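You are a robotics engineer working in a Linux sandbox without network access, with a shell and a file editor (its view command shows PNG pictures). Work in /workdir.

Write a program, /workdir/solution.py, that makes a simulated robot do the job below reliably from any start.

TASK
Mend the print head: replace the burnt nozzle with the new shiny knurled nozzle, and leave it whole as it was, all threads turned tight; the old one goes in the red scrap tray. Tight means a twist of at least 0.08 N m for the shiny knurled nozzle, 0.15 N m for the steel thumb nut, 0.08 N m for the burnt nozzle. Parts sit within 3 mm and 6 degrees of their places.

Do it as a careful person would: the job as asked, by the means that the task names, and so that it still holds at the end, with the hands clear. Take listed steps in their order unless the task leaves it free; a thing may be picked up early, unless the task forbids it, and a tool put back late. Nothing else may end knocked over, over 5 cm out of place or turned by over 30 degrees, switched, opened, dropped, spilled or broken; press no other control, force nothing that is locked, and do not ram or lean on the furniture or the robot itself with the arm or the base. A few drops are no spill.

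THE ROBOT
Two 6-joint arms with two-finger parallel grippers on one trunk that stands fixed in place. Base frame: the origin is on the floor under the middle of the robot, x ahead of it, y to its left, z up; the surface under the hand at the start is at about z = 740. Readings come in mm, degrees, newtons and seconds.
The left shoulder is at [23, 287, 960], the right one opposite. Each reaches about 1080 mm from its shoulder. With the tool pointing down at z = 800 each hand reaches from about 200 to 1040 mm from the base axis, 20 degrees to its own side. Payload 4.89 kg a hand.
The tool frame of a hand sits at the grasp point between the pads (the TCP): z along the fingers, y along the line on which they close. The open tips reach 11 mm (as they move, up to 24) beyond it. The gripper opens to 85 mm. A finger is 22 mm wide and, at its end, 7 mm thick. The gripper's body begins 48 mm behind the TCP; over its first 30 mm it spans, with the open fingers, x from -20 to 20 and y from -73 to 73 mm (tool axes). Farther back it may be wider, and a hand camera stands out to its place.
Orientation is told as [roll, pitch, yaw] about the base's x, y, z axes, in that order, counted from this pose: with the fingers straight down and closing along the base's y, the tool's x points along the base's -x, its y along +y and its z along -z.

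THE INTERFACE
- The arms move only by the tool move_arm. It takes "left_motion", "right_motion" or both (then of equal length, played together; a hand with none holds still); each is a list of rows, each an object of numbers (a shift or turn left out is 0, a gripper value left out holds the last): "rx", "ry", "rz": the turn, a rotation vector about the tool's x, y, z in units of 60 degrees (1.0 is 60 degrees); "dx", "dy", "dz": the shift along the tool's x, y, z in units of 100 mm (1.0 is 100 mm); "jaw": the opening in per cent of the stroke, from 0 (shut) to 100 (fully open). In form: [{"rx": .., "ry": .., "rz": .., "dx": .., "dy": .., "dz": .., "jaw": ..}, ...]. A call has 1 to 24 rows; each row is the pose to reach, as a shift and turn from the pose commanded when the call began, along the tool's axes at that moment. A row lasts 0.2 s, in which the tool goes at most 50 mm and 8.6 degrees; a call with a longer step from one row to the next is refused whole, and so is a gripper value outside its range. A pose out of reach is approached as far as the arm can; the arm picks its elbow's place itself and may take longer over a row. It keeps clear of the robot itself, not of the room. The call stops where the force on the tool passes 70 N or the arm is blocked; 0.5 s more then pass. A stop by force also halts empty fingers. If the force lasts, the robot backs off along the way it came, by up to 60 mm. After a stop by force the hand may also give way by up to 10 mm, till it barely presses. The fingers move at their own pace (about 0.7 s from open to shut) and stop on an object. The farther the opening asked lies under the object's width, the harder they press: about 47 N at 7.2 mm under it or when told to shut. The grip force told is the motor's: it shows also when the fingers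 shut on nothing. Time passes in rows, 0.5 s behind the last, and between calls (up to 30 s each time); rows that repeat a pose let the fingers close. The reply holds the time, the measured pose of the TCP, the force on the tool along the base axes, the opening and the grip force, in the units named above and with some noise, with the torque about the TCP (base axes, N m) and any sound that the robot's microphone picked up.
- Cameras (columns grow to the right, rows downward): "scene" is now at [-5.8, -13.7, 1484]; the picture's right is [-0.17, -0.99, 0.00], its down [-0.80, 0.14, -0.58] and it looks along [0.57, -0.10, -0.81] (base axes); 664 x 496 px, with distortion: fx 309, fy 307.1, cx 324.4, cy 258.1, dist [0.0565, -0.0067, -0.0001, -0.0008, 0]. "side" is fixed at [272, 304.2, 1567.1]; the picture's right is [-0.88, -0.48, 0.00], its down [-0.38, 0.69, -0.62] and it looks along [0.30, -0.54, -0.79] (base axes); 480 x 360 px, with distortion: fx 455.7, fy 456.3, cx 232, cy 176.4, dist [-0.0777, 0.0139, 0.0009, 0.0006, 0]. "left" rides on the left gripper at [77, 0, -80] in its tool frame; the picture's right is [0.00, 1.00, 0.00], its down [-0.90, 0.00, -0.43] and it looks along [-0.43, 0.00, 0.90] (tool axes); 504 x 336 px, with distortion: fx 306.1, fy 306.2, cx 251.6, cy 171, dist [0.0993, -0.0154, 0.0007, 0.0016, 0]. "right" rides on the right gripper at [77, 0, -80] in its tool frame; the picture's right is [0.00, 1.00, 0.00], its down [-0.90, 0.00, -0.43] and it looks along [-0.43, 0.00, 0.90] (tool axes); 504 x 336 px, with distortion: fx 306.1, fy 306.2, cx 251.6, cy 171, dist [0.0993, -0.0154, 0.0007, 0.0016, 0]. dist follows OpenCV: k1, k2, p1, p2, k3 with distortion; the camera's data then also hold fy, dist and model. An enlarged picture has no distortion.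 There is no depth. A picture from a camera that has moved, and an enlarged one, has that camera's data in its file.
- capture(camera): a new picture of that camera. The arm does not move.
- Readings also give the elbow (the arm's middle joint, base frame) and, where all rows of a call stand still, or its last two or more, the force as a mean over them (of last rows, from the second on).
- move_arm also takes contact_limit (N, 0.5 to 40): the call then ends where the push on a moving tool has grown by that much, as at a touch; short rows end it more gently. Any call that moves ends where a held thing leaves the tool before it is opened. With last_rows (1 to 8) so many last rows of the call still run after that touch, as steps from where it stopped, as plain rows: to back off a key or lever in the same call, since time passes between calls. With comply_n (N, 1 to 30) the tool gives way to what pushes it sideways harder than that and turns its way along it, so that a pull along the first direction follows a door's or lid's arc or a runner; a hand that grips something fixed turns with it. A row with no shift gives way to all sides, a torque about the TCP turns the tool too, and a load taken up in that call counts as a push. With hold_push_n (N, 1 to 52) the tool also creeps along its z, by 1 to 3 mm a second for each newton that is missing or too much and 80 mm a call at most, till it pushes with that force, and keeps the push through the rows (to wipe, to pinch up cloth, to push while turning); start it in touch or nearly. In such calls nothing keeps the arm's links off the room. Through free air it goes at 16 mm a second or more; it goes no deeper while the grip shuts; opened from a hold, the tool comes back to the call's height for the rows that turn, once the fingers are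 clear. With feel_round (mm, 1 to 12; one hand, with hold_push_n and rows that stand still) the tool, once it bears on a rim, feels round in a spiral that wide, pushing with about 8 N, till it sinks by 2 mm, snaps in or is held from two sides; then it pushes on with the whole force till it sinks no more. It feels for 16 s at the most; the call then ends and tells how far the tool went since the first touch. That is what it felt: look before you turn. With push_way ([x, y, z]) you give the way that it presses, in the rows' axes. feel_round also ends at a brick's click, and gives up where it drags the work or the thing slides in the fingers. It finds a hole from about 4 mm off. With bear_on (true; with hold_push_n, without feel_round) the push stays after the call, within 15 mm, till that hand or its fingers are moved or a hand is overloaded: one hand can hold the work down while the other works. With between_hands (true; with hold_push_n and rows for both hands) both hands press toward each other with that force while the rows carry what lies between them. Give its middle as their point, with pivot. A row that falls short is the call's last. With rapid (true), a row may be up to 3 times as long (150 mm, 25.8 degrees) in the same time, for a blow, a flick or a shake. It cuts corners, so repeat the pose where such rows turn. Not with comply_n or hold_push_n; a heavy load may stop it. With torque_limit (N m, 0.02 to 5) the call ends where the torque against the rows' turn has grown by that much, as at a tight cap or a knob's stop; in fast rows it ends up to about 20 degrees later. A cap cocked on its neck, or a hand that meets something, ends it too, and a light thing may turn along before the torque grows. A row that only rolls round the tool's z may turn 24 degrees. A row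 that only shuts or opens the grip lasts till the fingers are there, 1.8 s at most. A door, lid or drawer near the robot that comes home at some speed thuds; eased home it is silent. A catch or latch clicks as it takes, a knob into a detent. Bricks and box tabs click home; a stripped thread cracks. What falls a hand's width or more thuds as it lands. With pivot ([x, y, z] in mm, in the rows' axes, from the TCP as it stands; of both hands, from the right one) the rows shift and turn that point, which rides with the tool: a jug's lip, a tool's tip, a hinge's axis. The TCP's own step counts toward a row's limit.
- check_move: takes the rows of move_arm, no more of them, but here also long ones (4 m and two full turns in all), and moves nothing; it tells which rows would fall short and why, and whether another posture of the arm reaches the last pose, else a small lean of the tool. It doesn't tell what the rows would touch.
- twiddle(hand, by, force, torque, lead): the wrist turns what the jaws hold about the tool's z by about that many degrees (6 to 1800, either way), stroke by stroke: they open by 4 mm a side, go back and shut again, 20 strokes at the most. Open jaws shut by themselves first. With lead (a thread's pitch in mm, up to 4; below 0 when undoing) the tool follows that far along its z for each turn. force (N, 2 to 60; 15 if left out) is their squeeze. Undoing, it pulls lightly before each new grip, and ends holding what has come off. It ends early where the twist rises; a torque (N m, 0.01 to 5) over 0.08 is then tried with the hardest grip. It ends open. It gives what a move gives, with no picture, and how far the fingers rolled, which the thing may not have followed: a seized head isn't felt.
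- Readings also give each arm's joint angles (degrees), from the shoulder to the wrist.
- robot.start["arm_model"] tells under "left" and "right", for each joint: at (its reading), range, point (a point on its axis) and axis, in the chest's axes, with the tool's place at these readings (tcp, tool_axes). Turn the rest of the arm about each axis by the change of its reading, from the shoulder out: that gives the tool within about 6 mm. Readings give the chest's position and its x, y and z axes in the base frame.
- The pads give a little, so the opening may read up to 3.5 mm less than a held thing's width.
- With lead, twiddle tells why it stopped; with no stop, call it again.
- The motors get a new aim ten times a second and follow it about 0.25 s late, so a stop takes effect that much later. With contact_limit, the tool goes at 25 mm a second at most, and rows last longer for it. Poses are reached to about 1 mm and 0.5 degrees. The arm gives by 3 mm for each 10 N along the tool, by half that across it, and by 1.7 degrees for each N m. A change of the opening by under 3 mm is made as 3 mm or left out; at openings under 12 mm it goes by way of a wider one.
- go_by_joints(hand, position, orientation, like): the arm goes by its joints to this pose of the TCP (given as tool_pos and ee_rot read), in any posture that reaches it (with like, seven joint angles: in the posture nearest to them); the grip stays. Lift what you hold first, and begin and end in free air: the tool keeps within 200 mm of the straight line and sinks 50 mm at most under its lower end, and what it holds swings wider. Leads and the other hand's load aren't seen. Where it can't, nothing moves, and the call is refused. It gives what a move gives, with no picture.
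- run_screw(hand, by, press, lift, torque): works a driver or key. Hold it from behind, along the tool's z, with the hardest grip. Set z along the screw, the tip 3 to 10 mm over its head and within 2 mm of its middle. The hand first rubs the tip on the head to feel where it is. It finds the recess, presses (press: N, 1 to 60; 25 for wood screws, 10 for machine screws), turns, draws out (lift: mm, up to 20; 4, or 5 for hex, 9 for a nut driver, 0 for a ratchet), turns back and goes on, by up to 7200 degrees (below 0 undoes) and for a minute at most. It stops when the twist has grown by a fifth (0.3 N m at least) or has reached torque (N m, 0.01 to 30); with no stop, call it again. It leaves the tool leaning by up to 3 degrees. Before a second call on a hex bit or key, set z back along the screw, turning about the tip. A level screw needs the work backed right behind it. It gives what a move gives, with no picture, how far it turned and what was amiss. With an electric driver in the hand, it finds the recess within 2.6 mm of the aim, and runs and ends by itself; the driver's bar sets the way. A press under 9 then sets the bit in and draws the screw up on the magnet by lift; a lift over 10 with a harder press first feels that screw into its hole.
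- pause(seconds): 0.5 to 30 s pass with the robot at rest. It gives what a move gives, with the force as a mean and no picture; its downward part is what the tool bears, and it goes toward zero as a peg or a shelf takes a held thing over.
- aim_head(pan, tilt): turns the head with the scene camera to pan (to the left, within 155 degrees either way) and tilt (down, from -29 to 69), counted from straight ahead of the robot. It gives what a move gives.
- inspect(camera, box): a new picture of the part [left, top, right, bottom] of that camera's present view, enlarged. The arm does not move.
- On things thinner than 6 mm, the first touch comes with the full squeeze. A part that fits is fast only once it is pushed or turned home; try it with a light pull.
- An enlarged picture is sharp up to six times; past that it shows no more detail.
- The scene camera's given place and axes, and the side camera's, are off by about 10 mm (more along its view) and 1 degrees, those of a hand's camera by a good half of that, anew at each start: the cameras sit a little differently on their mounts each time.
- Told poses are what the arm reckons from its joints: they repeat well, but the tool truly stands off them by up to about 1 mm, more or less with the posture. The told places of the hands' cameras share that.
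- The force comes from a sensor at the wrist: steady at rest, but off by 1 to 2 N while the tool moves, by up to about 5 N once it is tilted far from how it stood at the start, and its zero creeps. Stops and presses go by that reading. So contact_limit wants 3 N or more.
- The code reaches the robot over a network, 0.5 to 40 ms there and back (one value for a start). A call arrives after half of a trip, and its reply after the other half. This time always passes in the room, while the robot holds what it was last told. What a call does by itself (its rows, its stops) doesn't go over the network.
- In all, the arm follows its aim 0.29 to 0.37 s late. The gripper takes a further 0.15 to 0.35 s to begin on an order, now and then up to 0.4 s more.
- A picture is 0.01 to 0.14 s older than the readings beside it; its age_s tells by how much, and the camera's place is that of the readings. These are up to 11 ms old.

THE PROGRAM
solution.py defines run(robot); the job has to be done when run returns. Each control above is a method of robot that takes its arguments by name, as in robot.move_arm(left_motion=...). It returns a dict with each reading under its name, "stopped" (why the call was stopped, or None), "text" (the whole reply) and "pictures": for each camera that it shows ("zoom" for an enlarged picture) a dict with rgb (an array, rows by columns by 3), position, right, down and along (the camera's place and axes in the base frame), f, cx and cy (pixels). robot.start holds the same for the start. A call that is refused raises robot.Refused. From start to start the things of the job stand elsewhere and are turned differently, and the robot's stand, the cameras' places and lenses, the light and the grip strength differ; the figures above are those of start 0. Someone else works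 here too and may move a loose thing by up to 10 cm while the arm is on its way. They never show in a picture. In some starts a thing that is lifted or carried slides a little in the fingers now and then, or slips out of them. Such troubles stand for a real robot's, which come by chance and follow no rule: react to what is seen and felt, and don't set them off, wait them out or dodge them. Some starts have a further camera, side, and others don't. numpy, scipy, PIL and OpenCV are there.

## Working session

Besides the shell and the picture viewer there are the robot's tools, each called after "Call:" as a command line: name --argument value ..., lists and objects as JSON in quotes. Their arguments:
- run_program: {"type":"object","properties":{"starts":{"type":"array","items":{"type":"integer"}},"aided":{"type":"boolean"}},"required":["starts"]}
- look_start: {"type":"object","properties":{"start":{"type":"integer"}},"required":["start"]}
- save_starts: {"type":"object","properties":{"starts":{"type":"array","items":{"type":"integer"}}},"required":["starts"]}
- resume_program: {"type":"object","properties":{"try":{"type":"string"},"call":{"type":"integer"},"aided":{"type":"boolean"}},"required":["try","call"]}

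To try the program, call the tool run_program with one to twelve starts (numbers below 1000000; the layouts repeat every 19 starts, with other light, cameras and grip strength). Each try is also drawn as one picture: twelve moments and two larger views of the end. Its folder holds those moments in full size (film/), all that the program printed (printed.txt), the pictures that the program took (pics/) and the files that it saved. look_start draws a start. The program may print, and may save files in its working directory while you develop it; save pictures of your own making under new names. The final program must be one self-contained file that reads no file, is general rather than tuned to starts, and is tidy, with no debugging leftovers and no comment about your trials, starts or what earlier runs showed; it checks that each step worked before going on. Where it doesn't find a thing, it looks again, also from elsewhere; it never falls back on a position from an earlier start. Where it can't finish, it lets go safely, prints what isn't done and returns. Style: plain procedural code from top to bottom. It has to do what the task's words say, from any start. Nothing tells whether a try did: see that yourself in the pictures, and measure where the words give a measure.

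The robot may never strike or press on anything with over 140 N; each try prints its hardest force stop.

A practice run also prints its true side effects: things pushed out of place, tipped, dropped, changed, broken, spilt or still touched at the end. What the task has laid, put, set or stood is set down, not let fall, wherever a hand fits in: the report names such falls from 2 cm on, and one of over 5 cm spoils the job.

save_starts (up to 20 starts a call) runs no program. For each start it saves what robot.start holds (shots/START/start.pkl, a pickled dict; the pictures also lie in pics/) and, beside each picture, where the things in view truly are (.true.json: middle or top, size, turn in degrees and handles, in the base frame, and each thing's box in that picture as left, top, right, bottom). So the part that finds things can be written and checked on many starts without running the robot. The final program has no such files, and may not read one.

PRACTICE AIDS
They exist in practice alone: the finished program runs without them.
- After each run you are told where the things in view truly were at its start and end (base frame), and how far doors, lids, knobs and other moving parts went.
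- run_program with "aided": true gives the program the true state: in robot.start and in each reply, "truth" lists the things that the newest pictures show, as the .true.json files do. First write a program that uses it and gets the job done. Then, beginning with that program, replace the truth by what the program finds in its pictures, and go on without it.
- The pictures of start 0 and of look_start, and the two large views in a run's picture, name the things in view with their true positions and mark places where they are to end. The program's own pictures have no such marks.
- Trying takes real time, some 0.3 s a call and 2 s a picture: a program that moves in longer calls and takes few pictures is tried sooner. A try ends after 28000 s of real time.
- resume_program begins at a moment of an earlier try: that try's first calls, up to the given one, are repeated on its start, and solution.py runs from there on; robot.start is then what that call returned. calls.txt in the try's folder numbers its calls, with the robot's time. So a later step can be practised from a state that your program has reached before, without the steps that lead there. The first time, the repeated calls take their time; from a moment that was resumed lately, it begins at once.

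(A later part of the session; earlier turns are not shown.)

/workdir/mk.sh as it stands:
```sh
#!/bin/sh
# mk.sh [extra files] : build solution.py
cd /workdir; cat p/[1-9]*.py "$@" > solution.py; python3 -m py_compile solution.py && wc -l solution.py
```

```bash
cd /workdir && ./mk.sh && sed -n 1,520p solution.py
```

```text
1350 solution.py
"""Mend the print head with the left arm: nut, duct, sock and burnt nozzle off; new nozzle, sock, duct and nut on.

Lengths are in mm, angles in degrees. A pose is a pair (place, frame). The hand frame has its origin at the TCP,
x pointing away from the hand's camera, y along the closing line and z from the fingers to the wrist;
its orientation is given as angles (yaw, roll, lean).
"""
import itertools
from types import SimpleNamespace

import cv2
import numpy as np
from scipy import ndimage
from scipy.optimize import least_squares
from scipy.spatial.transform import Rotation

S = SimpleNamespace()  # what the program knows so far
UP = np.array([0., 0., 1.])
TOOL = np.diag([-1., 1., -1.])  # the tool's axes in the hand frame


class Trouble(Exception):
    """A step could not be done."""


# ---------------------------------------------------------------- geometry

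def way(angle):
    return np.array([np.cos(np.radians(angle)), np.sin(np.radians(angle)), 0.])


def heading(vector):
    return np.degrees(np.arctan2(vector[1], vector[0]))


def near(angle, middle):
    return middle + (angle - middle + 180) % 360 - 180


def apart(a, b):
    """Distance as seen from above."""
    return np.linalg.norm((a - b)[..., :2], axis=-1)


def turned(rotation):
    return Rotation.from_rotvec(rotation, degrees=True).as_matrix()


def framed(yaw, roll=0, lean=0):
    return Rotation.from_euler('ZXY', [yaw, roll, lean], degrees=True).as_matrix()


def tilt_of(frame):
    return np.degrees(np.arccos(np.clip(frame[2, 2], -1, 1)))


def pitch_of(frame):
    """How far the frame's z axis is swung about y."""
    return np.degrees(np.arctan2(frame[0, 2], frame[2, 2]))


def circle(radius, z, x=0.):
    turn = np.arange(40) * np.pi / 20
    return np.c_[x + radius * np.cos(turn), radius * np.sin(turn), np.full(40, z)]


def lathe(*profile):
    """Convex pieces of a round body, from points (radius, z) of its profile."""
    return [np.vstack([circle(*a), circle(*b)]) for a, b in zip(profile, profile[1:]) if b[1] > a[1]]


def block(x0, x1, y, z0, z1):
    return np.array([(x, side * y, z) for x in (x0, x1) for side in (-1, 1) for z in (z0, z1)], float)


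def rounded(x, y, radius, z):
    """A rectangle of half-sizes x and y with round corners."""
    points = circle(radius, z)
    return points + np.sign(points + 1e-6) * [x - radius, y - radius, 0]


# ---------------------------------------------------------------- the things
# A part has its origin in the middle of the cylinder that is gripped, with z up as it sits on the head.
#   solids, rims, under: its convex pieces, and the edges that show on its top and on its underside
#   weights: how much the three tones count for its edges;  colour: bounds of its tones against the table's
#   rests: roll, lean and height of its origin for each way it can lie;  seat: that height when it is in place
#   width, opening: the jaws on it and clear of it;  depth: how far the finger tips go past its origin on its seat
#   rise: how high it is lifted to clear its seat;  loose: how high it may stand when put on, before it is made fast
#   tight: the twist in N m that makes its thread tight;  pose: where it was last known to be

STUD = 54.  # from the head's axis to the stud, which lies along the head's -x
NUT = SimpleNamespace(
    name='thumb nut', solids=lathe((7, -9), (7, -4.3), (10.5, -4.3), (10.5, 4.8), (9.5, 6)),
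    rims=[circle(9.53, 6.1), circle(3.17, 6)], under=[circle(7, -9), circle(3.17, -9)],
    weights=(1, 1, 1), colour=[(-0.35, 0.15), (-0.3, 0.55), (-3, 3)],
    rests=[(0, 0, 9), (0, 180, 6), (0, 90, 11)], seat=88.,
    width=22.1, opening=32, depth=1.5, rise=11, loose=8, tight=0.15, pose=None)
DUCT = SimpleNamespace(
    name='cooling duct',
    solids=lathe((20, -11), (20, 6.7), (17.5, 10)) + [block(-33, -15, 9, -11, 0), block(-50, -30, 9.2, -11, -6),
                                                      np.vstack([circle(11.4, z, -STUD) for z in (-11, -6)])],
    rims=[circle(13.6, 9.6), circle(3.2, -6, -STUD)], under=[circle(16.3, -11), circle(3.9, -11, -STUD)],
    weights=(1, 1, 0.3), colour=[(0, 0.9), (-1.5, 0.05), (-3, 3)],
    rests=[(0, 0, 11), (0, 180, 10), (90, 0, 20), (-90, 0, 20), (0, 90, 20)], seat=85.,
    width=40., opening=54, depth=5., rise=33, loose=3, tight=None, pose=None)
SOCK = SimpleNamespace(
    name='silicone sock', solids=lathe((15, -12), (15, -9), (13.15, -9), (13.15, 10.5), (4.25, 13.3)),
    rims=[circle(4.25, 13.3)], under=[circle(15, -12)],
    weights=(1, 1, 0.4), colour=[(-3, -0.25), (0.25, 3), (-3, 3)],
    rests=[(0, 0, 12), (0, 180, 13.3), (0, 94, 14)], seat=90.,
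    width=25.9, opening=42, depth=4., rise=29, loose=8, tight=None, pose=None)
NEW = SimpleNamespace(
    name='new nozzle',
    solids=lathe((2.1, -20.5), (2.85, -19.5), (2.85, -4.5), (7.4, -4.5), (7.4, 5), (3.4, 5), (3.4, 7.9), (0.6, 12)),
    rims=[], under=[], weights=(1, 1, 0.25), colour=[(0, 0.9), (-3, -0.3), (-3, 3)],
    rests=[(0, 90, 7.3), (0, 134, 8.8), (0, 0, 20.5)], seat=94.5,
    width=14.7, opening=26, depth=3.5, rise=16, loose=8, tight=0.08, pose=None)
OLD = SimpleNamespace(**dict(vars(NEW), name='burnt nozzle', weights=(1, 1, 1),
                             colour=[(-0.3, 0.6), (-0.3, 0.5), (-4, -0.4)]))
TRAY = SimpleNamespace(
    name='scrap tray', solids=[np.vstack([rounded(41, 36, 7, -12), rounded(42.5, 37.5, 8.5, 11.4)])],
    rims=[rounded(39.7, 34.7, 5.7, 12)], under=[], weights=(1, 1, 0.3), colour=[(0.1, 3), (-0.15, 1), (-3, 3)],
    rests=[(0, 0, 12)], pose=None)
PARTS = [NUT, DUCT, SOCK, OLD, NEW]
NOZZLES = [OLD, NEW]

# The fixed head, with its origin on the table: plate, body, fan box, heater boss and stud.
HEAD = SimpleNamespace(solids=[block(-83, 37, 40, 0, 5), block(-66, -20, 13, 0, 74), *lathe((29, 0), (29, 74)),
                               *lathe((9.5, 74), (9.5, 90)), block(-STUD - 3, -STUD + 3, 3, 74, 90)], pose=None)
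# The circles on top of the whole head, on its axis and on the stud, and all that shows of it from above.
MARK_LEVEL = 97.
MARKS = [SimpleNamespace(solids=[], rims=[circle(4.25, 6.4), circle(13.15, 3.5)], weights=(1, 1, 0.7)),
         SimpleNamespace(solids=[], rims=[circle(3.17, -3), circle(9.53, -2.8)], weights=(1, 1, 1))]
WHOLE = SimpleNamespace(solids=[piece + DUCT.seat * UP for piece in DUCT.solids], weights=(1, 1, 0.5),
                        rims=[rim + [x, 0, MARK_LEVEL] for mark, x in zip(MARKS, (0, -STUD)) for rim in mark.rims])


# ---------------------------------------------------------------- fitting shapes to pictures

def camera_of(picture):
    """Place and axes of the camera, with the error of its mount (a shift and a turn) taken in."""
    frame = np.array([picture['right'], picture['down'], picture['along']], float)
    return picture['position'] + S.mount_error[:3] @ frame, turned(S.mount_error[3:]) @ frame


def project(picture, points):
    eye, frame = camera_of(picture)
    seen = (points - eye) @ frame.T
    x, y = seen[..., 0] / seen[..., 2], seen[..., 1] / seen[..., 2]
    k1, k2, p1, p2, k3 = picture.get('dist', np.zeros(5))
    r2 = np.minimum(x * x + y * y, 3)
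    gain = 1 + r2 * (k1 + r2 * (k2 + r2 * k3))
    u = x * gain + 2 * p1 * x * y + p2 * (r2 + 2 * x * x)
    v = y * gain + p1 * (r2 + 2 * y * y) + 2 * p2 * x * y
    return np.stack([picture['cx'] + picture['f'] * u, picture['cy'] + picture.get('fy', picture['f']) * v], -1)


def on_level(picture, pixel, z):
    """The point at height z that a pixel shows."""
    eye, frame = camera_of(picture)
    lens = np.array([[picture['f'], 0, picture['cx']], [0, picture.get('fy', picture['f']), picture['cy']], [0, 0, 1.]])
    flat = cv2.undistortPoints(np.array([[pixel]], float), lens, np.array(picture.get('dist', np.zeros(5)), float))
    ray = np.append(flat.ravel(), 1) @ frame
    return eye + ray * (z - eye[2]) / ray[2]


def pixels_per_mm(picture, place):
    eye, frame = camera_of(picture)
    return picture['f'] / ((place - eye) @ frame[2])


def tones(picture, blur=0.7):
    """Logarithms of red to green, of blue to green, and of green."""
    level = np.log(cv2.GaussianBlur(picture['rgb'].astype(np.float32), (0, 0), blur) + 12)
    return np.dstack([level[..., 0] - level[..., 1], level[..., 2] - level[..., 1], level[..., 1]])


def slopes(picture, shape, scale, blur):
    """The change of tone per mm, along the rows and then along the columns."""
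    tone = tones(picture, max(0.7, blur * scale)) * np.float32(shape.weights)
    return np.dstack(np.gradient(tone, axis=(1, 0))) * scale


def across(gradient, normals):
    return np.linalg.norm(gradient[..., :3] * normals[..., :1] + gradient[..., 3:] * normals[..., 1:], axis=-1)


def outline(picture, shape, pose):
    """Points of the shape that show as edges, and their normals in the picture."""
    place, frame = pose
    facing = (camera_of(picture)[0] - place) @ frame[:, 2] > 0
    loops = []
    for piece in shape.solids + (shape.rims if facing else shape.under):
        pixels = project(picture, place + piece @ frame.T)
        order = cv2.convexHull(pixels.astype(np.float32), returnPoints=False).ravel()
        side = np.roll(pixels[order], -1, 0) - pixels[order]
        normal = side[:, ::-1] * [1, -1] / np.linalg.norm(side, axis=1, keepdims=True).clip(1e-9)
        loops.append((piece[order], pixels[order], normal))
    points, normals = [], []
    for i, (corners, _, normal) in enumerate(loops):
        side = np.roll(corners, -1, 0) - corners
        length = np.r_[0, np.cumsum(np.linalg.norm(side, axis=1))]
        at = np.interp(np.arange(0.3, length[-1], 0.9), length, np.arange(len(length)))
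        edge = at.astype(int)
        spots = corners[edge] + side[edge] * (at - edge)[:, None]
        outside = project(picture, place + spots @ frame.T) + 1.5 * normal[edge]
        free = np.ones(len(spots), bool)
        for j, (_, other, outward) in enumerate(loops[:len(shape.solids)]):
            if j != i and i < len(shape.solids):
                free &= (outside @ outward.T - (other * outward).sum(1)).max(1) > 0
        points.append(spots[free])
        normals.append(normal[edge][free])
    return np.vstack(points), np.vstack(normals)


def search(picture, shape, poses, span):
    """The score and pose of the best match among these poses, each slid level by up to span."""
    scale = pixels_per_mm(picture, poses[0][0])
    shrink = min(1., 2.2 / scale)
    gradient = cv2.resize(slopes(picture, shape, scale, 0.45), None, fx=shrink, fy=shrink)
    wide = int(span * scale * shrink) + 1
    answers = []
    for angle in range(0, 180, 15):
        along, other = across(gradient, way(angle)[:2]), across(gradient, way(angle + 90)[:2])
        answers.append(np.pad((along - other).clip(0) / (along + 0.12), 2 * wide + 1))
    best = (0, poses[0])
    for place, frame in poses:
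        points, normals = outline(picture, shape, (place, frame))
        pixels = np.rint((project(picture, place + points @ frame.T) + 0.5) * shrink - 0.5).astype(int) + wide + 1
        total = np.zeros((2 * wide + 1, 2 * wide + 1), np.float32)
        for (u, v), normal in zip(pixels.clip(0), normals):
            window = answers[round(heading(normal) / 15) % 12][v:v + 2 * wide + 1, u:u + 2 * wide + 1]
            if window.shape == total.shape:
                total += window / len(points)
        if total.max() > best[0]:
            row, column = np.unravel_index(total.argmax(), total.shape)
            pixel = project(picture, place) + (np.array([column, row]) - wide) / shrink
            best = (total.max(), (on_level(picture, pixel, place[2]), frame))
    return best


def edges(picture, shape, pose, span):
    """For each point of the outline: its normal, the pixel of the edge within span of it, and how clear that is."""
    scale = pixels_per_mm(picture, pose[0])
    points, normals = outline(picture, shape, pose)
    pixels = project(picture, pose[0] + points @ pose[1].T)
    steps = np.linspace(-span, span, 41)
    probes = (pixels[:, None] + normals[:, None] * steps[:, None] * scale).astype(np.float32)
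    gradient = slopes(picture, shape, scale, 0.18)
    gradient = np.dstack([cv2.remap(gradient[..., k], probes, None, cv2.INTER_LINEAR) for k in range(6)])
    strength = across(gradient, normals[:, None])
    clear = (strength - across(gradient, normals[:, None, ::-1] * [1, -1])).clip(0) / (strength + 0.2)
    peak = (strength >= np.roll(strength, 1, 1)) & (strength >= np.roll(strength, -1, 1))
    peak[:, [0, -1]] = False
    best = np.arange(len(points)), (peak * clear * strength ** 0.3 * np.exp(-0.5 * (steps / span) ** 2)).argmax(1)
    return points, normals / scale, probes[best], clear[best] * peak[best]


def shifted(pose, change):
    return pose[0] + change[:3], turned(change[3:]) @ pose[1]


def misses(picture, pose, found):
    points, normals, pixels, _ = found
    return ((project(picture, pose[0] + points @ pose[1].T) - pixels) * normals).sum(1)


def refine(pictures, shape, pose, freedom):
    """The quality (0 to 1) and pose of the closest fit; freedom holds the likely shifts and turns about x, y, z."""
    def residue(amount):
        trial = shifted(pose, amount * freedom)
        return np.concatenate([misses(picture, trial, each) for picture, each in zip(pictures, found)])

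    amount = np.zeros(6)
    for span in (2., 1.2, 0.7):
        found = [edges(picture, shape, shifted(pose, amount * freedom), span) for picture in pictures]
        clear = np.concatenate([each[3] for each in found])
        amount = least_squares(lambda a: np.r_[residue(a) * clear * 4 / span, a], amount, loss='cauchy').x
    return np.mean(clear * (np.abs(residue(amount)) < 0.45)), shifted(pose, amount * freedom)


def painted(size, corners):
    """A mask of the convex hull of these pixels."""
    mask = np.zeros(size[:2], np.uint8)
    return cv2.fillConvexPoly(mask, cv2.convexHull(np.rint(corners.clip(-2000, 2000)).astype(np.int32)), 1) > 0


def silhouette(picture, solids, pose):
    return np.any([painted(picture['rgb'].shape, project(picture, pose[0] + piece @ pose[1].T)) for piece in solids], 0)


def coloured_like(thing, tone):
    low, high = np.array(thing.colour).T + S.table_tone
    return ((low <= tone) & (tone <= high)).all(-1)


# ---------------------------------------------------------------- moving the hand

SHOULDER = np.array([60., 420., 0.])  # under the left arm's first joint
SAFE = 160  # the height above the table at which the hand, and what it holds, clears the head


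def act(control, **arguments):
    reply = getattr(S.robot, control)(**arguments)
    if 'left_tool_pos' in reply:
        S.now = reply
    return reply


def tcp():
    return np.array(S.now['left_tool_pos'], float)


def hand_frame():
    return Rotation.from_euler('xyz', S.now['left_ee_rot'], degrees=True).as_matrix()


def jaw_width():
    return S.now['left_gripper_width']


def tip_reach(width):
    """How far the finger tips lie beyond the TCP at this opening."""
    return np.interp(width, [22, 28, 35, 45, 60, 85], [23.9, 23.4, 22.8, 21.4, 18.6, 10.5])


def middle_yaw(place):
    """The yaw at which the last joint is in the middle of its range, with the hand over this place."""
    return heading(place - SHOULDER) + np.degrees(np.arcsin(min(1, 134 / apart(place, SHOULDER))))


def wrist_yaw(yaw, place):
    """This yaw as the last joint can take it."""
    return near(yaw, middle_yaw(place))


def take_bearings(share=1.):
    """Bring the pose that the next rows count from toward the measured one."""
    angles = Rotation.from_matrix(hand_frame()).as_euler('ZXY', degrees=True)
    S.aim = S.aim + share * (tcp() - S.aim)
    S.angles = S.angles + share * near(angles - S.angles, 0)


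def rows_along(path, **grip):
    """The rows of a call that leads through these poses, each a place and angles."""
    rows, base, last = [], framed(*S.angles) @ TOOL, np.zeros(3)
    for pose in path:
        turn = Rotation.from_matrix(base.T @ framed(*pose[3:]) @ TOOL).as_rotvec(degrees=True)
        if np.linalg.norm(turn - last) > 180:
            turn *= 1 - 360 / np.linalg.norm(turn)
        numbers, last = np.r_[(pose[:3] - S.aim) @ base / 100, turn / 60].tolist(), turn
        rows.append(dict(zip(('dx', 'dy', 'dz', 'rx', 'ry', 'rz'), numbers), **grip))
    return rows


def move(place, angles=None, jaw=None, step=40, **options):
    """Go straight to a pose, by at most step mm a row. Tells whether a touch stopped it."""
    start = np.r_[S.aim, S.angles]
    change = np.r_[place, S.angles if angles is None else angles] - start
    count = int(max(np.linalg.norm(change[:3]) / step, np.linalg.norm(change[3:]) / 8)) + 1
    path = [start + change * min(1, (i + 1) / count) for i in range(count + 1)]
    grip = {} if jaw is None else {'jaw': jaw / 0.85}
    for first in range(0, len(path), 21):
        stretch = path[first:first + 21]
        reply = act('move_arm', left_motion=rows_along(stretch, **grip), **options)
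        S.aim, S.angles = stretch[-1][:3], stretch[-1][3:]
        if reply['stopped'] or 'out of reach' in reply['text']:
            take_bearings()
            if 'as much as was asked' in reply['text']:
                return True
            raise Trouble(reply['stopped'] or 'a pose was out of reach')
    take_bearings(0.4)
    return False


def jaws(opening):
    act('move_arm', left_motion=[{'jaw': opening / 0.85}])


def station(place, yaw, height):
    """Place and angles of the upright hand at this height, as near to this place and yaw as the arm allows."""
    reach = np.interp(height, [SAFE, 380], [890, 810])
    place = SHOULDER + (place - SHOULDER) * min(1, reach / apart(place, SHOULDER))
    middle = middle_yaw(place)
    return np.r_[place[:2], S.table + height], [np.clip(near(yaw, middle), middle - 168, middle + 168), 0, 0]


def over(place):
    """The point from which the leaning hand comes down to a place."""
    return np.r_[place[:2], min(place[2] + 50, S.table + SAFE)]


def travel(place, yaw, height=SAFE, jaw=None):
    """Rise clear of the table and go over a place, with the hand upright."""
    if S.aim[2] < S.table + SAFE - 3 or abs(S.angles[2]) > 8:
        move(over(S.aim))
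        move(*station(S.aim, S.angles[0], SAFE))
    move(*station(place, yaw, height), jaw)


def come_down(place, angles):
    """Lean the hand that stands over a place and lower it there. Tells whether the way was free."""
    leaning = np.r_[place[:2], min(over(place)[2], S.aim[2])]
    angles = [wrist_yaw(angles[0], place), *angles[1:]]
    return not (move(leaning, angles, contact_limit=15) or move(place, contact_limit=15))


def approach(place, angles, jaw):
    travel(place, angles[0], jaw=jaw)
    return come_down(place, angles)


def first_in_reach(options):
    """The best option that the arm can approach; each begins with its score and the hand's place and angles."""
    for option in sorted(options, key=lambda option: -option[0]):
        place, angles = option[1], [wrist_yaw(option[2][0], option[1]), *option[2][1:]]
        above = over(place + 38 * framed(*angles)[:, 2] + 20 * UP)
        path = np.linspace(np.r_[S.aim, S.angles], np.r_[station(place, angles[0], SAFE)], 6)[1:]
        path = [*path, np.r_[above, angles], np.r_[place, angles]]
        if 'fall short' not in act('check_move', left_motion=rows_along(path))['text']:
            return option
    raise Trouble('the place is out of reach')


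def twist(**arguments):
    """Turn what is between the jaws, stroke by stroke. Tells why it stopped, if it did."""
    reply = act('twiddle', hand='left', **arguments)
    joints = S.now['left_joint angles']
    S.angles[0] = joints[6] - joints[0]
    take_bearings()
    return reply['stopped'] or ''


def from_hand(picture):
    """A picture of the hand's camera, placed by the tool's told pose, so that eye and fingers agree."""
    placed = {key: hand_frame() @ vector for key, vector in S.mount.items()}
    return {**picture, **placed, 'position': tcp() + placed['position']}


def wide_picture():
    return from_hand(act('capture', camera='left')['pictures']['left'])


def close_up(place, half):
    """An enlarged picture that reaches half mm each way from this place."""
    camera = from_hand(S.camera)
    size = np.array(camera['rgb'].shape[1::-1])
    reach = np.minimum(max(28, half * pixels_per_mm(camera, place)) * np.array([1.5, 1]), size / 2)
    middle = np.clip(project(camera, place), reach, size - reach)
    box = np.r_[middle - reach, middle + reach].astype(int).tolist()
    return from_hand(act('inspect', camera='left', box=box)['pictures']['zoom'])


# ---------------------------------------------------------------- the map of the table

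CELL = 2.
BRINK = 1  # the height given to what lies beyond the table's edge: no place for a part, but not in the hand's way
SPAN = np.arange(-340, 341, CELL)
GRID = np.stack(np.meshgrid(SPAN, SPAN, [0.]), -1)[:, :, 0]  # the map's cells, from the foot of the head's axis


def cells():
    return HEAD.pose[0] + GRID


def footprint(points):
    return painted(GRID.shape, ((points - HEAD.pose[0])[:, :2] - SPAN[0]) / CELL)


def laid_on_table(picture, lowest_row, height):
    """The picture's tones on the map's cells; not a number where the head or the fingers hide them."""
    tone = tones(picture, 1.)
    hidden = silhouette(picture, HEAD.solids[1:], HEAD.pose)
    for part in PARTS:
        if part.pose and on_seat(part, part.pose):
            hidden |= silhouette(picture, part.solids, part.pose)
    hidden[int(lowest_row):] = True
    tone[ndimage.binary_dilation(hidden, iterations=3, border_value=1)] = np.nan
    pixels = project(picture, cells() + height * UP).astype(np.float32)
    return cv2.remap(tone, pixels, None, cv2.INTER_LINEAR, borderValue=(np.nan,) * 3)


def map_table(views):
    """Find the bare table, the colours on it, and how high the unknown things on it may be."""
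    rough = []
    for picture, lowest_row in views:
        red, blue, level = np.moveaxis(laid_on_table(picture, lowest_row, 0), 2, 0)
        even = ndimage.gaussian_filter([4 * red + 2.2 * blue, 1.2 * blue, 0.8 * level], (0, 0.8, 0.8), truncate=2)
        rough.append(3 * np.linalg.norm(np.gradient(even, axis=(1, 2)), axis=(0, 1)))
    rough = np.ma.masked_invalid(rough)
    smooth = np.ma.median(rough, 0).filled(1) < 0.21
    labels = ndimage.label(CELL * ndimage.distance_transform_edt(smooth & (rough.max(0).filled(1) < 0.27)) > 12)[0]
    core = np.isin(labels, labels[apart(GRID, 0 * UP) < 100]) & (labels > 0)
    if not core.any():
        raise Trouble('no bare table is in sight')
    S.bare = ndimage.binary_dilation(core, iterations=14, mask=smooth)
    S.colours = np.array([laid_on_table(*view, 8) for view in views])
    if S.first_bare is None:
        S.first_bare, S.table_tone = S.bare, np.nanmedian(S.colours[:, S.bare], (0, 1))
    depth = CELL * ndimage.distance_transform_edt(~S.bare)
    behind = (GRID @ HEAD.pose[1][:, 1] < -120) & ~ndimage.binary_fill_holes(S.bare)  # where the leaflet stands
    tallest = np.select([behind, footprint(cells()[S.bare])], [270, 75], BRINK)
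    S.clutter = np.minimum(18 + 3 * depth, tallest) * (depth > CELL)
    for thing in [HEAD, TRAY] + PARTS:
        if thing.pose:
            explain(thing)


def survey(centre):
    """Map the table from four pictures taken high over a place."""
    views = []
    for yaw in sorted((-135, -45, 45, 135), reverse=bool(S.angles[0] > middle_yaw(centre))):
        yaw += middle_yaw(centre)
        travel(centre + 30 * way(yaw), yaw, 300, jaw=None if S.held else 85)
        picture = wide_picture()
        tips = tcp() + hand_frame() @ [-13, 0, -tip_reach(jaw_width()) - (15 if S.held else 0)]
        views.append((picture, project(picture, tips)[1]))
    map_table(views)


def distance_from(thing):
```

```bash
cd /workdir && sed -n 520,940p solution.py
```

```text
def distance_from(thing):
    """How far each cell lies from a known thing."""
    place, frame = thing.pose
    covered = np.any([footprint(place + piece @ frame.T) for piece in thing.solids], 0)
    return CELL * ndimage.distance_transform_edt(~covered)


def explain(thing):
    """Take a known thing out of the clutter, whose heights are only guessed."""
    S.clutter[(distance_from(thing) < 12) & (S.clutter > BRINK)] = 0


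def heights(without):
    """How high things stand on each cell, leaving one thing out."""
    height = S.clutter.copy()
    for thing in [TRAY, HEAD] + PARTS:
        if thing.pose and thing is not without:
            place, frame = thing.pose
            for piece in thing.solids:
                points = place + piece @ frame.T
                height = np.maximum(height, footprint(points) * (points[:, 2].max() - S.table))
            if thing is TRAY:
                height[footprint(place + TRAY.rims[0] @ frame.T)] = 4
    return height


def room_around(height):
    """How far each cell lies from the nearest thing."""
    return CELL * ndimage.distance_transform_edt(height == 0)


def obstacles(height, place):
    """Points on the tops and sides of what stands around a place, closer together near it."""
    foot = ndimage.minimum_filter(height, 5)[::2, ::2]
    tops = (cells() + height[..., None] * UP)[::2, ::2]
    chosen = apart(tops, place) < 150
    chosen[::4, ::4] = True
    standing = (tops[..., 2] - S.table).clip(0) * chosen
    return np.vstack([tops[standing - down > np.maximum(foot - 1, 0)] - down * UP for down in range(0, 120, 12)])


def clearance(points, place, angles, opening):
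    """The least gap between the hand at this pose and these points. The table counts only where it is very near."""
    half, frame = opening / 2, framed(*angles)
    boxes = [(-11, 11, half + 8, -24, -5), (-13, 13, half + 15, -5, 4), (-14, 14, half + 22, 4, 13),
             (-20, 20, half + 32, 13, 32), (-20, 20, 67, 32, 82), (-45, 45, 45, 82, 380), (-102, -20, 25, 58, 110)]
    local = (points - place) @ frame
    gap = 6 * min((place + block(*box) @ frame.T)[:, 2].min() - S.table for box in boxes[3:])
    for x0, x1, y, z0, z1 in boxes:
        out = np.abs(local - [(x0 + x1) / 2, 0, (z0 + z1) / 2]) - [(x1 - x0) / 2, y, (z1 - z0) / 2]
        gap = (np.linalg.norm(out.clip(0), axis=1) + out.max(1).clip(None, 0)).min(initial=gap)
    return gap


# ---------------------------------------------------------------- finding the head

def head_sightings(picture):
    """Places where the picture shows a small round blue patch; those near the robot and next to orange come first."""
    red, blue, _ = np.moveaxis(tones(picture, 0.6), 2, 0)
    blueness = blue - red
    labels, count = ndimage.label(blueness > np.maximum(0.25, 0.3 * ndimage.maximum_filter(blueness, 9)))
    found = []
    for label in range(1, count + 1):
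        pixels = np.argwhere(labels == label)[:, ::-1]
        place = on_level(picture, pixels.mean(0), S.table + 100)
        scale, size = pixels_per_mm(picture, place), np.ptp(pixels, axis=0).max() + 1
        in_reach = 350 < place[0] < 850 and -300 < place[1] < 500
        if in_reach and 14 * scale < size < 48 * scale and len(pixels) > 0.25 * size ** 2:
            around = ndimage.binary_dilation(labels == label, iterations=int(8 * scale) + 2)
            orange = np.percentile(-blueness[around], 90)
            found.append((apart(place, 0 * UP) - 400 * min(orange, 0.8), place))
    return [place for _, place in sorted(found, key=lambda each: each[0])]


def outlooks():
    """Wide pictures of the table, from ever new places."""
    yield act('capture', camera='scene')['pictures']['scene']
    for place in np.array([(500, 200), (700, 200), (700, -100), (500, -100)], float):
        travel(place, 0, 380)
        yield wide_picture()
    for pan in (25, -25):
        act('aim_head', pan=pan, tilt=50)
        yield act('capture', camera='scene')['pictures']['scene']


def find_head():
    """Find the head and the way its duct points, from a height that clears all that is on the table."""
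    for outlook in outlooks():
        for guess in head_sightings(outlook)[:3]:
            travel(guess, S.angles[0], 340, jaw=85)
            for place in head_sightings(wide_picture()):
                if apart(place, guess) < 70:
                    picture = close_up(place, 75)
                    poses = [(np.r_[place[:2], S.table], framed(yaw)) for yaw in range(0, 360, 3)]
                    foot, frame = search(picture, WHOLE, poses, 10)[1]
                    poses = [(foot + z * UP, framed(yaw) @ frame) for yaw in range(-6, 7) for z in range(-20, 21, 5)]
                    score, (foot, frame) = search(picture, WHOLE, poses, 10)
                    if score > 0.36:
                        HEAD.pose = np.r_[foot[:2], S.table], frame
                        return
    raise Trouble('the print head is not in sight')


def calibrate(pictures, doubt):
    """Fit the error of the camera's mount and the head's pose to pictures of the circles on the head's top,
    which may show up to doubt mm from where they are expected."""
    def mark_poses(unknowns):
        S.mount_error = unknowns[:6]
        HEAD.pose = np.r_[unknowns[6:8], S.table], framed(unknowns[8])
        return [(HEAD.pose[0] + HEAD.pose[1] @ [x, 0, MARK_LEVEL], np.eye(3)) for _ in pictures for x in (0, -STUD)]

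    def centre_errors(unknowns):
        poses = mark_poses(unknowns)
        return [(project(picture, pose[0]) - pixel) / 2 for (picture, _), pose, pixel in zip(pairs, poses, centres)]

    def edge_errors(unknowns):
        poses = mark_poses(unknowns)
        return [misses(picture, pose, each) * each[3] / 0.15 for (picture, _), pose, each in zip(pairs, poses, found)]

    def solve(errors, unknowns, loss):
        return least_squares(lambda u: np.concatenate(errors(u) + [u[:3] / 6, u[3:6] / 0.6]), unknowns, loss=loss).x

    unknowns = np.r_[S.mount_error, HEAD.pose[0][:2], heading(HEAD.pose[1][:, 0])]
    pairs = [(picture, mark) for picture in pictures for mark in MARKS]
    centres = [project(picture, search(picture, mark, [pose], doubt)[1][0])
               for (picture, mark), pose in zip(pairs, mark_poses(unknowns))]
    for loss in ('soft_l1', 'cauchy'):
        unknowns = solve(centre_errors, unknowns, loss)
    for span in (1.2, 0.8, 0.6):
        found = [edges(picture, mark, pose, span) for (picture, mark), pose in zip(pairs, mark_poses(unknowns))]
        unknowns = solve(edge_errors, unknowns, 'cauchy')
    errors = [misses(picture, pose, each) for (picture, _), pose, each in zip(pairs, mark_poses(unknowns), found)]
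    if np.median(np.abs(np.concatenate(errors))) > 0.2:
        raise Trouble('the pictures of the head do not agree')


def measure_head():
    """Measure the head from eight sides and by a touch on its nut, and map the table around it."""
    S.mount_error = np.zeros(6)
    find_head()
    pictures = []
    middle = HEAD.pose[0] + HEAD.pose[1] @ [-STUD / 2, 0, MARK_LEVEL]
    for turn, side in ((135, 50), (45, -50), (-45, 50), (-135, -50)):
        yaw = middle_yaw(middle) + turn
        travel(middle + side * way(yaw + 90), yaw, 270)
        pictures.append(close_up(middle, 68))
    calibrate(pictures, 40)
    middle = HEAD.pose[0] + HEAD.pose[1] @ [-STUD / 2, 0, MARK_LEVEL]
    for turn, x in ((-90, 0), (-90, -STUD), (90, -STUD), (90, 0)):
        yaw = heading(HEAD.pose[1][:, 0]) + turn
        travel(HEAD.pose[0] + HEAD.pose[1] @ [x, 0, 0] + 12 * way(yaw), yaw)
        move(np.r_[S.aim[:2], S.table + 150])
        pictures.append(close_up(middle, 45))
    calibrate(pictures, 14)
    nut_top = seat_of(NUT)[0] + (6 + tip_reach(0)) * UP
    travel(nut_top, S.angles[0], jaw=0)
    move(nut_top + 15 * UP)
    if not move(nut_top - 15 * UP, step=1.5, contact_limit=4):
        raise Trouble('the nut was not felt')
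    S.table += tcp()[2] - nut_top[2] + 0.2
    calibrate(pictures, 14)
    for part in (NUT, DUCT, SOCK, OLD):
        part.pose = seat_of(part)
    survey(HEAD.pose[0])


# ---------------------------------------------------------------- finding loose things

def seat_of(part):
    place, frame = HEAD.pose
    return place + frame @ [-STUD if part is NUT else 0, 0, part.seat], frame


def on_seat(part, pose):
    """Whether it stands on its own place on the head, be it loosely."""
    seat = seat_of(part)[0]
    return apart(pose[0], seat) < 3 and -4 < pose[0][2] - seat[2] < 13 and tilt_of(pose[1]) < 15


def lowest_point(thing, pose):
    return (pose[0] + np.vstack(thing.solids) @ pose[1].T)[:, 2].min()


def bounds(thing, pose):
    """Middle and radius of a ball around it."""
    points = np.vstack(thing.solids)
    middle = (points.min(0) + points.max(0)) / 2
    return pose[0] + pose[1] @ middle, np.linalg.norm(points - middle, axis=1).max()


def looks_like(thing, picture, pose):
    """Whether the shape is filled with the thing's colour. Brass must also end there, as it is much like orange."""
    match = coloured_like(thing, tones(picture))
    outside = ndimage.distance_transform_edt(~silhouette(picture, thing.solids, pose)) / pixels_per_mm(picture, pose[0])
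    inside, around = match[outside == 0], match[(outside > 1.5) & (outside < 5)]
    return around.size > 0 and inside.sum() > (0.35 + around.mean() * (thing is NEW)) * inside.size


def edged_all_round(thing, picture, pose):
    """How well the worse four of the outline's eight sectors lie on edges."""
    found = edges(picture, thing, pose, 0.7)
    good = found[3] * (np.abs(misses(picture, pose, found)) < 0.45)
    sector = (heading((found[2] - project(picture, bounds(thing, pose)[0])).T) // 45 % 8).astype(int)
    return np.sort(np.bincount(sector, good, 8) / np.bincount(sector, minlength=8).clip(1))[:4].mean()


def plausible(thing, pose):
    """Whether it rests on its seat, on top of the head, or on the table, plate or tray and outside the head's body."""
    x, y, _ = (pose[0] - HEAD.pose[0]) @ HEAD.pose[1]
    level = lowest_point(thing, pose) - S.table
    if np.hypot(x, y) < 33 or (-70 < x < 0 and abs(y) < 17):
        return on_seat(thing, pose) or 71 < level < 98
    return -6 < level < 10


def examine(thing, place):
    """Look from two sides at a place on the surface under it. Gives the thing's pose if it is there."""
    radius = bounds(thing, (place, np.eye(3)))[1]
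    height = max(SAFE, place[2] - S.table + 110, 4 * radius)
    facing = heading(place - HEAD.pose[0]) + (180 if apart(place, HEAD.pose[0]) < 110 else 0)
    if apart(place, station(place, 0, height)[0]) > 20:
        facing = heading(place - SHOULDER)
    yaws = sorted((facing - 45, facing + 45), key=lambda yaw: abs(wrist_yaw(yaw, place) - S.angles[0]))
    travel(place, yaws[0], height, jaw=None if S.held else 85)
    first = close_up(place + 10 * UP, radius + 22)
    matches = []
    for roll, lean, level in thing.rests:
        round_top = thing not in (DUCT, TRAY) and lean % 180 == 0
        frames = [framed(yaw, roll, lean) for yaw in range(0, 1 if round_top else 180 if thing is TRAY else 360, 8)]
        poses = [(np.r_[(place - bounds(thing, (0, frame))[0])[:2], place[2] + level], frame) for frame in frames]
        score, pose = search(first, thing, poses, 24)
        if score > 0.2 and looks_like(thing, first, pose):
            matches.append((score, pose))
    if not matches:
        return None
    top_score, pose = max(matches, key=lambda match: match[0])
    travel(bounds(thing, pose)[0], yaws[1], height)
    second = close_up(pose[0], np.linalg.norm(np.vstack(thing.solids), axis=1).max() + 12)
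    fits = []
    for score, (spot, frame) in matches:
        if score > 0.6 * top_score:
            poses = [(spot, frame @ framed(yaw)) for yaw in range(0, 360 if thing is DUCT else 1, 4)]
            other, frame = search(second, thing, poses, 12)[1]
            eyes = camera_of(first)[0], camera_of(second)[0]
            rays = np.c_[spot - eyes[0], eyes[1] - other]
            crossing = eyes[0] + rays[:, 0] * np.linalg.lstsq(rays, eyes[1] - eyes[0], rcond=None)[0][0]
            fits.append(refine([first, second], thing, (crossing, frame), [2, 2, 2, 3, 3, 6]))
    for quality, pose in sorted(fits, key=lambda fit: -fit[0]):
        small = thing in (NUT, OLD, NEW) and not on_seat(thing, pose)
        if small and np.mean([edged_all_round(thing, picture, pose) for picture in (first, second)]) < 0.18:
            continue
        easily_mistaken = small and thing is not NUT and tilt_of(pose[1]) < 20
        if quality > (0.5 if not plausible(thing, pose) else 0.42 if easily_mistaken else 0.3):
            return pose
    return None


def still_there(thing):
    """Take another look from where the hand is, and touch up the thing's pose if it has stayed."""
    middle, radius = bounds(thing, thing.pose)
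    quality, pose = refine([close_up(middle, radius + 6)], thing, thing.pose, [1, 1, 0, 0, 0, 2])
    if quality > 0.22:
        thing.pose = pose
    return quality > 0.22


def likely_places(thing):
    """Places on the map where a lone patch of the thing's size stands out; new, near and well coloured ones first."""
    size = np.sqrt(footprint(HEAD.pose[0] + np.vstack(thing.solids) @ framed(0, *thing.rests[0][:2]).T).sum())
    seen = np.isfinite(S.colours[..., 0]).sum(0).clip(1)
    patch = coloured_like(thing, S.colours).sum(0) / seen * ~S.bare + 0.3 * (S.clutter > 0)
    for other in PARTS:
        if other.pose and other is not thing:
            patch[distance_from(other) < 7] = 0
    patch = ndimage.gaussian_filter(patch, size / 3) - ndimage.gaussian_filter(patch, size)
    found = []
    for cell in np.argwhere((patch == ndimage.maximum_filter(patch, int(size) + 4)) & (patch > 0.04)):
        place = cells()[tuple(cell)]
        distance = apart(cells(), place) / (CELL * size)
        lone = np.mean(S.clutter[(distance > 0.9) & (distance < 1.3)] == 0)
        new = S.first_bare[distance < 0.5].mean()
        if lone > 0.1:
            nearness = np.exp(-apart(place, HEAD.pose[0]) / 200)
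            found.append((patch[tuple(cell)] * lone ** 2 * (1 + 3 * new) * nearness, place))
    return [place for _, place in sorted(found, key=lambda each: -each[0])]


def places_to_look(thing):
    """Where it was last, then where new surveys of an ever wider part of the table suggest, and on the head."""
    if thing.pose:
        yield np.r_[bounds(thing, thing.pose)[0][:2], lowest_point(thing, thing.pose)]
    else:
        yield from likely_places(thing)[:3]
    for shift in ((0, 0), (0, -150), (-100, 70), (100, 70)):
        survey(HEAD.pose[0] + np.r_[shift, 0])
        yield from likely_places(thing)[:4]
        if shift == (0, 0) and thing.pose and thing is not TRAY:
            yield from (HEAD.pose[0] + HEAD.pose[1] @ [x, 0, 80] for x in (0, -30, -STUD))
            yield from (HEAD.pose[0] + HEAD.pose[1] @ [x, y, 5] for x in (-60, 10) for y in (-35, 35))
            if TRAY.pose:
                yield TRAY.pose[0] - 8 * UP


def locate(thing):
    for place in places_to_look(thing):
        pose = examine(thing, place)
        if pose:
            thing.pose = pose
            explain(thing)
            return pose
    raise Trouble(f'the {thing.name} is not in sight')


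# ---------------------------------------------------------------- planning grips

LEANS = (0, -20, 20, -35, 35, 50, 60)


def fits(part, frame):
    """Whether a part that is turned like this in the hand can be put on the head."""
    if part in NOZZLES and abs(pitch_of(frame) + 90) < 15:
        return abs(frame[1, 2]) < 0.1
    return tilt_of(frame) < 12 and (part is not DUCT or frame[0, 0] > 0.9)


def landing_lean(part, frame):
    """The lean at which a part that is turned like this in the hand lands best: a nozzle lying, the others upright.
    An overturned duct is raised, tab up, till it tips onto its side."""
    on_side = (103 * np.sign(frame[1, 1]),) if part is DUCT else (90, -90)
    pitches = (*on_side, 0) if part in NOZZLES else (0, *on_side, 180)
    leans = [near(pitch - pitch_of(frame), 0) for pitch in pitches]
    return np.clip(min(leans, key=lambda lean: max(-37 - lean, 0, lean - 63)), -37, 63)


def times_tried(angles, within):
    return sum(np.allclose(near(np.subtract(angles, tried), 0), 0, atol=within) for tried in S.tried)


def hold_from_above(part, deeper=0.):
    return (part.depth + deeper - tip_reach(part.width)) * UP


def hold_between(part, frame, leans):
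    """Where a part's origin can lie deepest between the pads, with the tips off the table at these leans."""
    x, depth = np.meshgrid(np.arange(-8, 8.1, 0.25), np.arange(-2, 8.1, 0.25))
    free = np.ones(x.shape, bool)
    for lean, gap in zip(leans, (1, -1)):
        room = -lowest_point(part, (0, framed(0, 0, lean) @ frame)) - gap
        free &= depth * way(lean)[0] + (11 - x * np.sign(lean)) * abs(way(lean)[1]) <= room
    best = np.where(free, np.minimum(depth, 11 - abs(x)) + 0.01 * x, -99).argmax()
    return np.array([x.flat[best], 0, depth.flat[best] - tip_reach(part.width)])


def grips(part, pose, height, leans=LEANS):
    """Ways to grip a part at this pose: score, the hand's place and angles, the part's pose in it, and its clearance.
    The jaws may close askew on a nozzle, which then mostly turns to lie square in them."""
    place, frame = pose
    if part is DUCT:
        yaws = [(heading(frame[:, 1]) + side, 0) for side in (-90, 90)]
    elif 20 < tilt_of(frame) < 160:
        skews = (0, -15, 15, -30, 30) if part in NOZZLES else (0,)
        yaws = [(heading(frame[:, 2]) + flip + skew, skew) for flip in (0, 180) for skew in skews]
    else:
        yaws = [(yaw, 0) for yaw in range(0, 360, 20)]
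    points = obstacles(height, place)
    points = points[points[:, 2] > lowest_point(part, pose) + 3]
    for yaw, skew in yaws:
        turn = abs(near(yaw - middle_yaw(place), 0))
        for lean in leans:
            angles = (wrist_yaw(yaw, place), 0, lean)
            held = framed(yaw - skew, 0, lean).T @ frame
            after = landing_lean(part, held)
            landed = framed(0, 0, after) @ held
            if tilt_of(held) < 12 and lean == 0:
                hold = hold_from_above(part, 4.5 if part is NUT else 0)
            else:
                hold = hold_between(part, held, (lean, after))
            hand = place - framed(*angles) @ hold
            gap = clearance(points, hand, angles, part.opening)
            score = min(gap, 10) + 10 * min(gap, 0) + 5 * fits(part, held) - 0.06 * abs(lean) - 0.25 * abs(skew)
            score -= 0.01 * turn + 50 * (turn > 165) + 8 * times_tried(angles, 8)
            if part not in NOZZLES and gap > 0:
                score += 0.5 * (tilt_of(frame) - tilt_of(landed))
            yield score, hand, angles, (hold, held), gap


def landing(part, place, angles, points):
    """Score, the hand's place and angles, and the part's pose for setting the held part down at a place."""
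    frame = framed(*angles)
    origin = place - lowest_point(part, (0, frame @ S.held[1])) * UP
    hand = origin - frame @ S.held[0]
    gap = clearance(points[points[:, 2] > place[2] + 3], hand, angles, part.opening)
    effort = 0.02 * abs(wrist_yaw(angles[0], place) - S.angles[0]) + 0.03 * apart(hand, S.aim)
    return 2 * min(gap, 15) + 10 * min(gap, 0) - effort, hand, angles, (origin, frame @ S.held[1])


def landings(part, lean):
    """Ways to set the held part down near its seat and away from the table's edge, with room for a good grip on it."""
    height = heights(part)
    room = room_around(height)
    distance = apart(GRID, 0 * UP)
    cost = 0.03 * apart(cells(), S.aim) + (0.15 if part is NUT else 0.05) * apart(cells(), seat_of(part)[0])
    cost += 0.1 * (apart(cells(), SHOULDER) - 780).clip(0) + 0.1 * (130 - room_around(height == BRINK)).clip(0)
    cost += 0.5 * (distance - 125).clip(0) + 100 * (distance < 90)
    cost += 0.4 * (part is not NEW) * (95 - apart(cells(), NEW.pose[0])).clip(0)
    for yaw in range(0, 360, 30):
        fit = room
        if part is DUCT:
            tab = framed(yaw, 0, lean) @ S.held[1] @ [-STUD, 0, 0]
            fit = np.minimum(room, 8 + ndimage.shift(room, -tab[1::-1] / CELL, order=0))
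        merit = fit.clip(0, 50) - cost
        for side in (-1, 1):
            cell = (merit + 8 * side * (GRID @ way(yaw)) / distance.clip(1)).argmax()
            place = cells().reshape(-1, 3)[cell]
            score, hand, angles, pose = landing(part, place, (yaw, 0, lean), obstacles(height, place))
            if not fits(part, S.held[1]):
                leans = [0] if part in NOZZLES or tilt_of(pose[1]) < 20 else LEANS
                score += 2 * max((grip[0] for grip in grips(part, pose, height, leans)), default=0)
            yield score + merit.flat[cell], hand, angles
```

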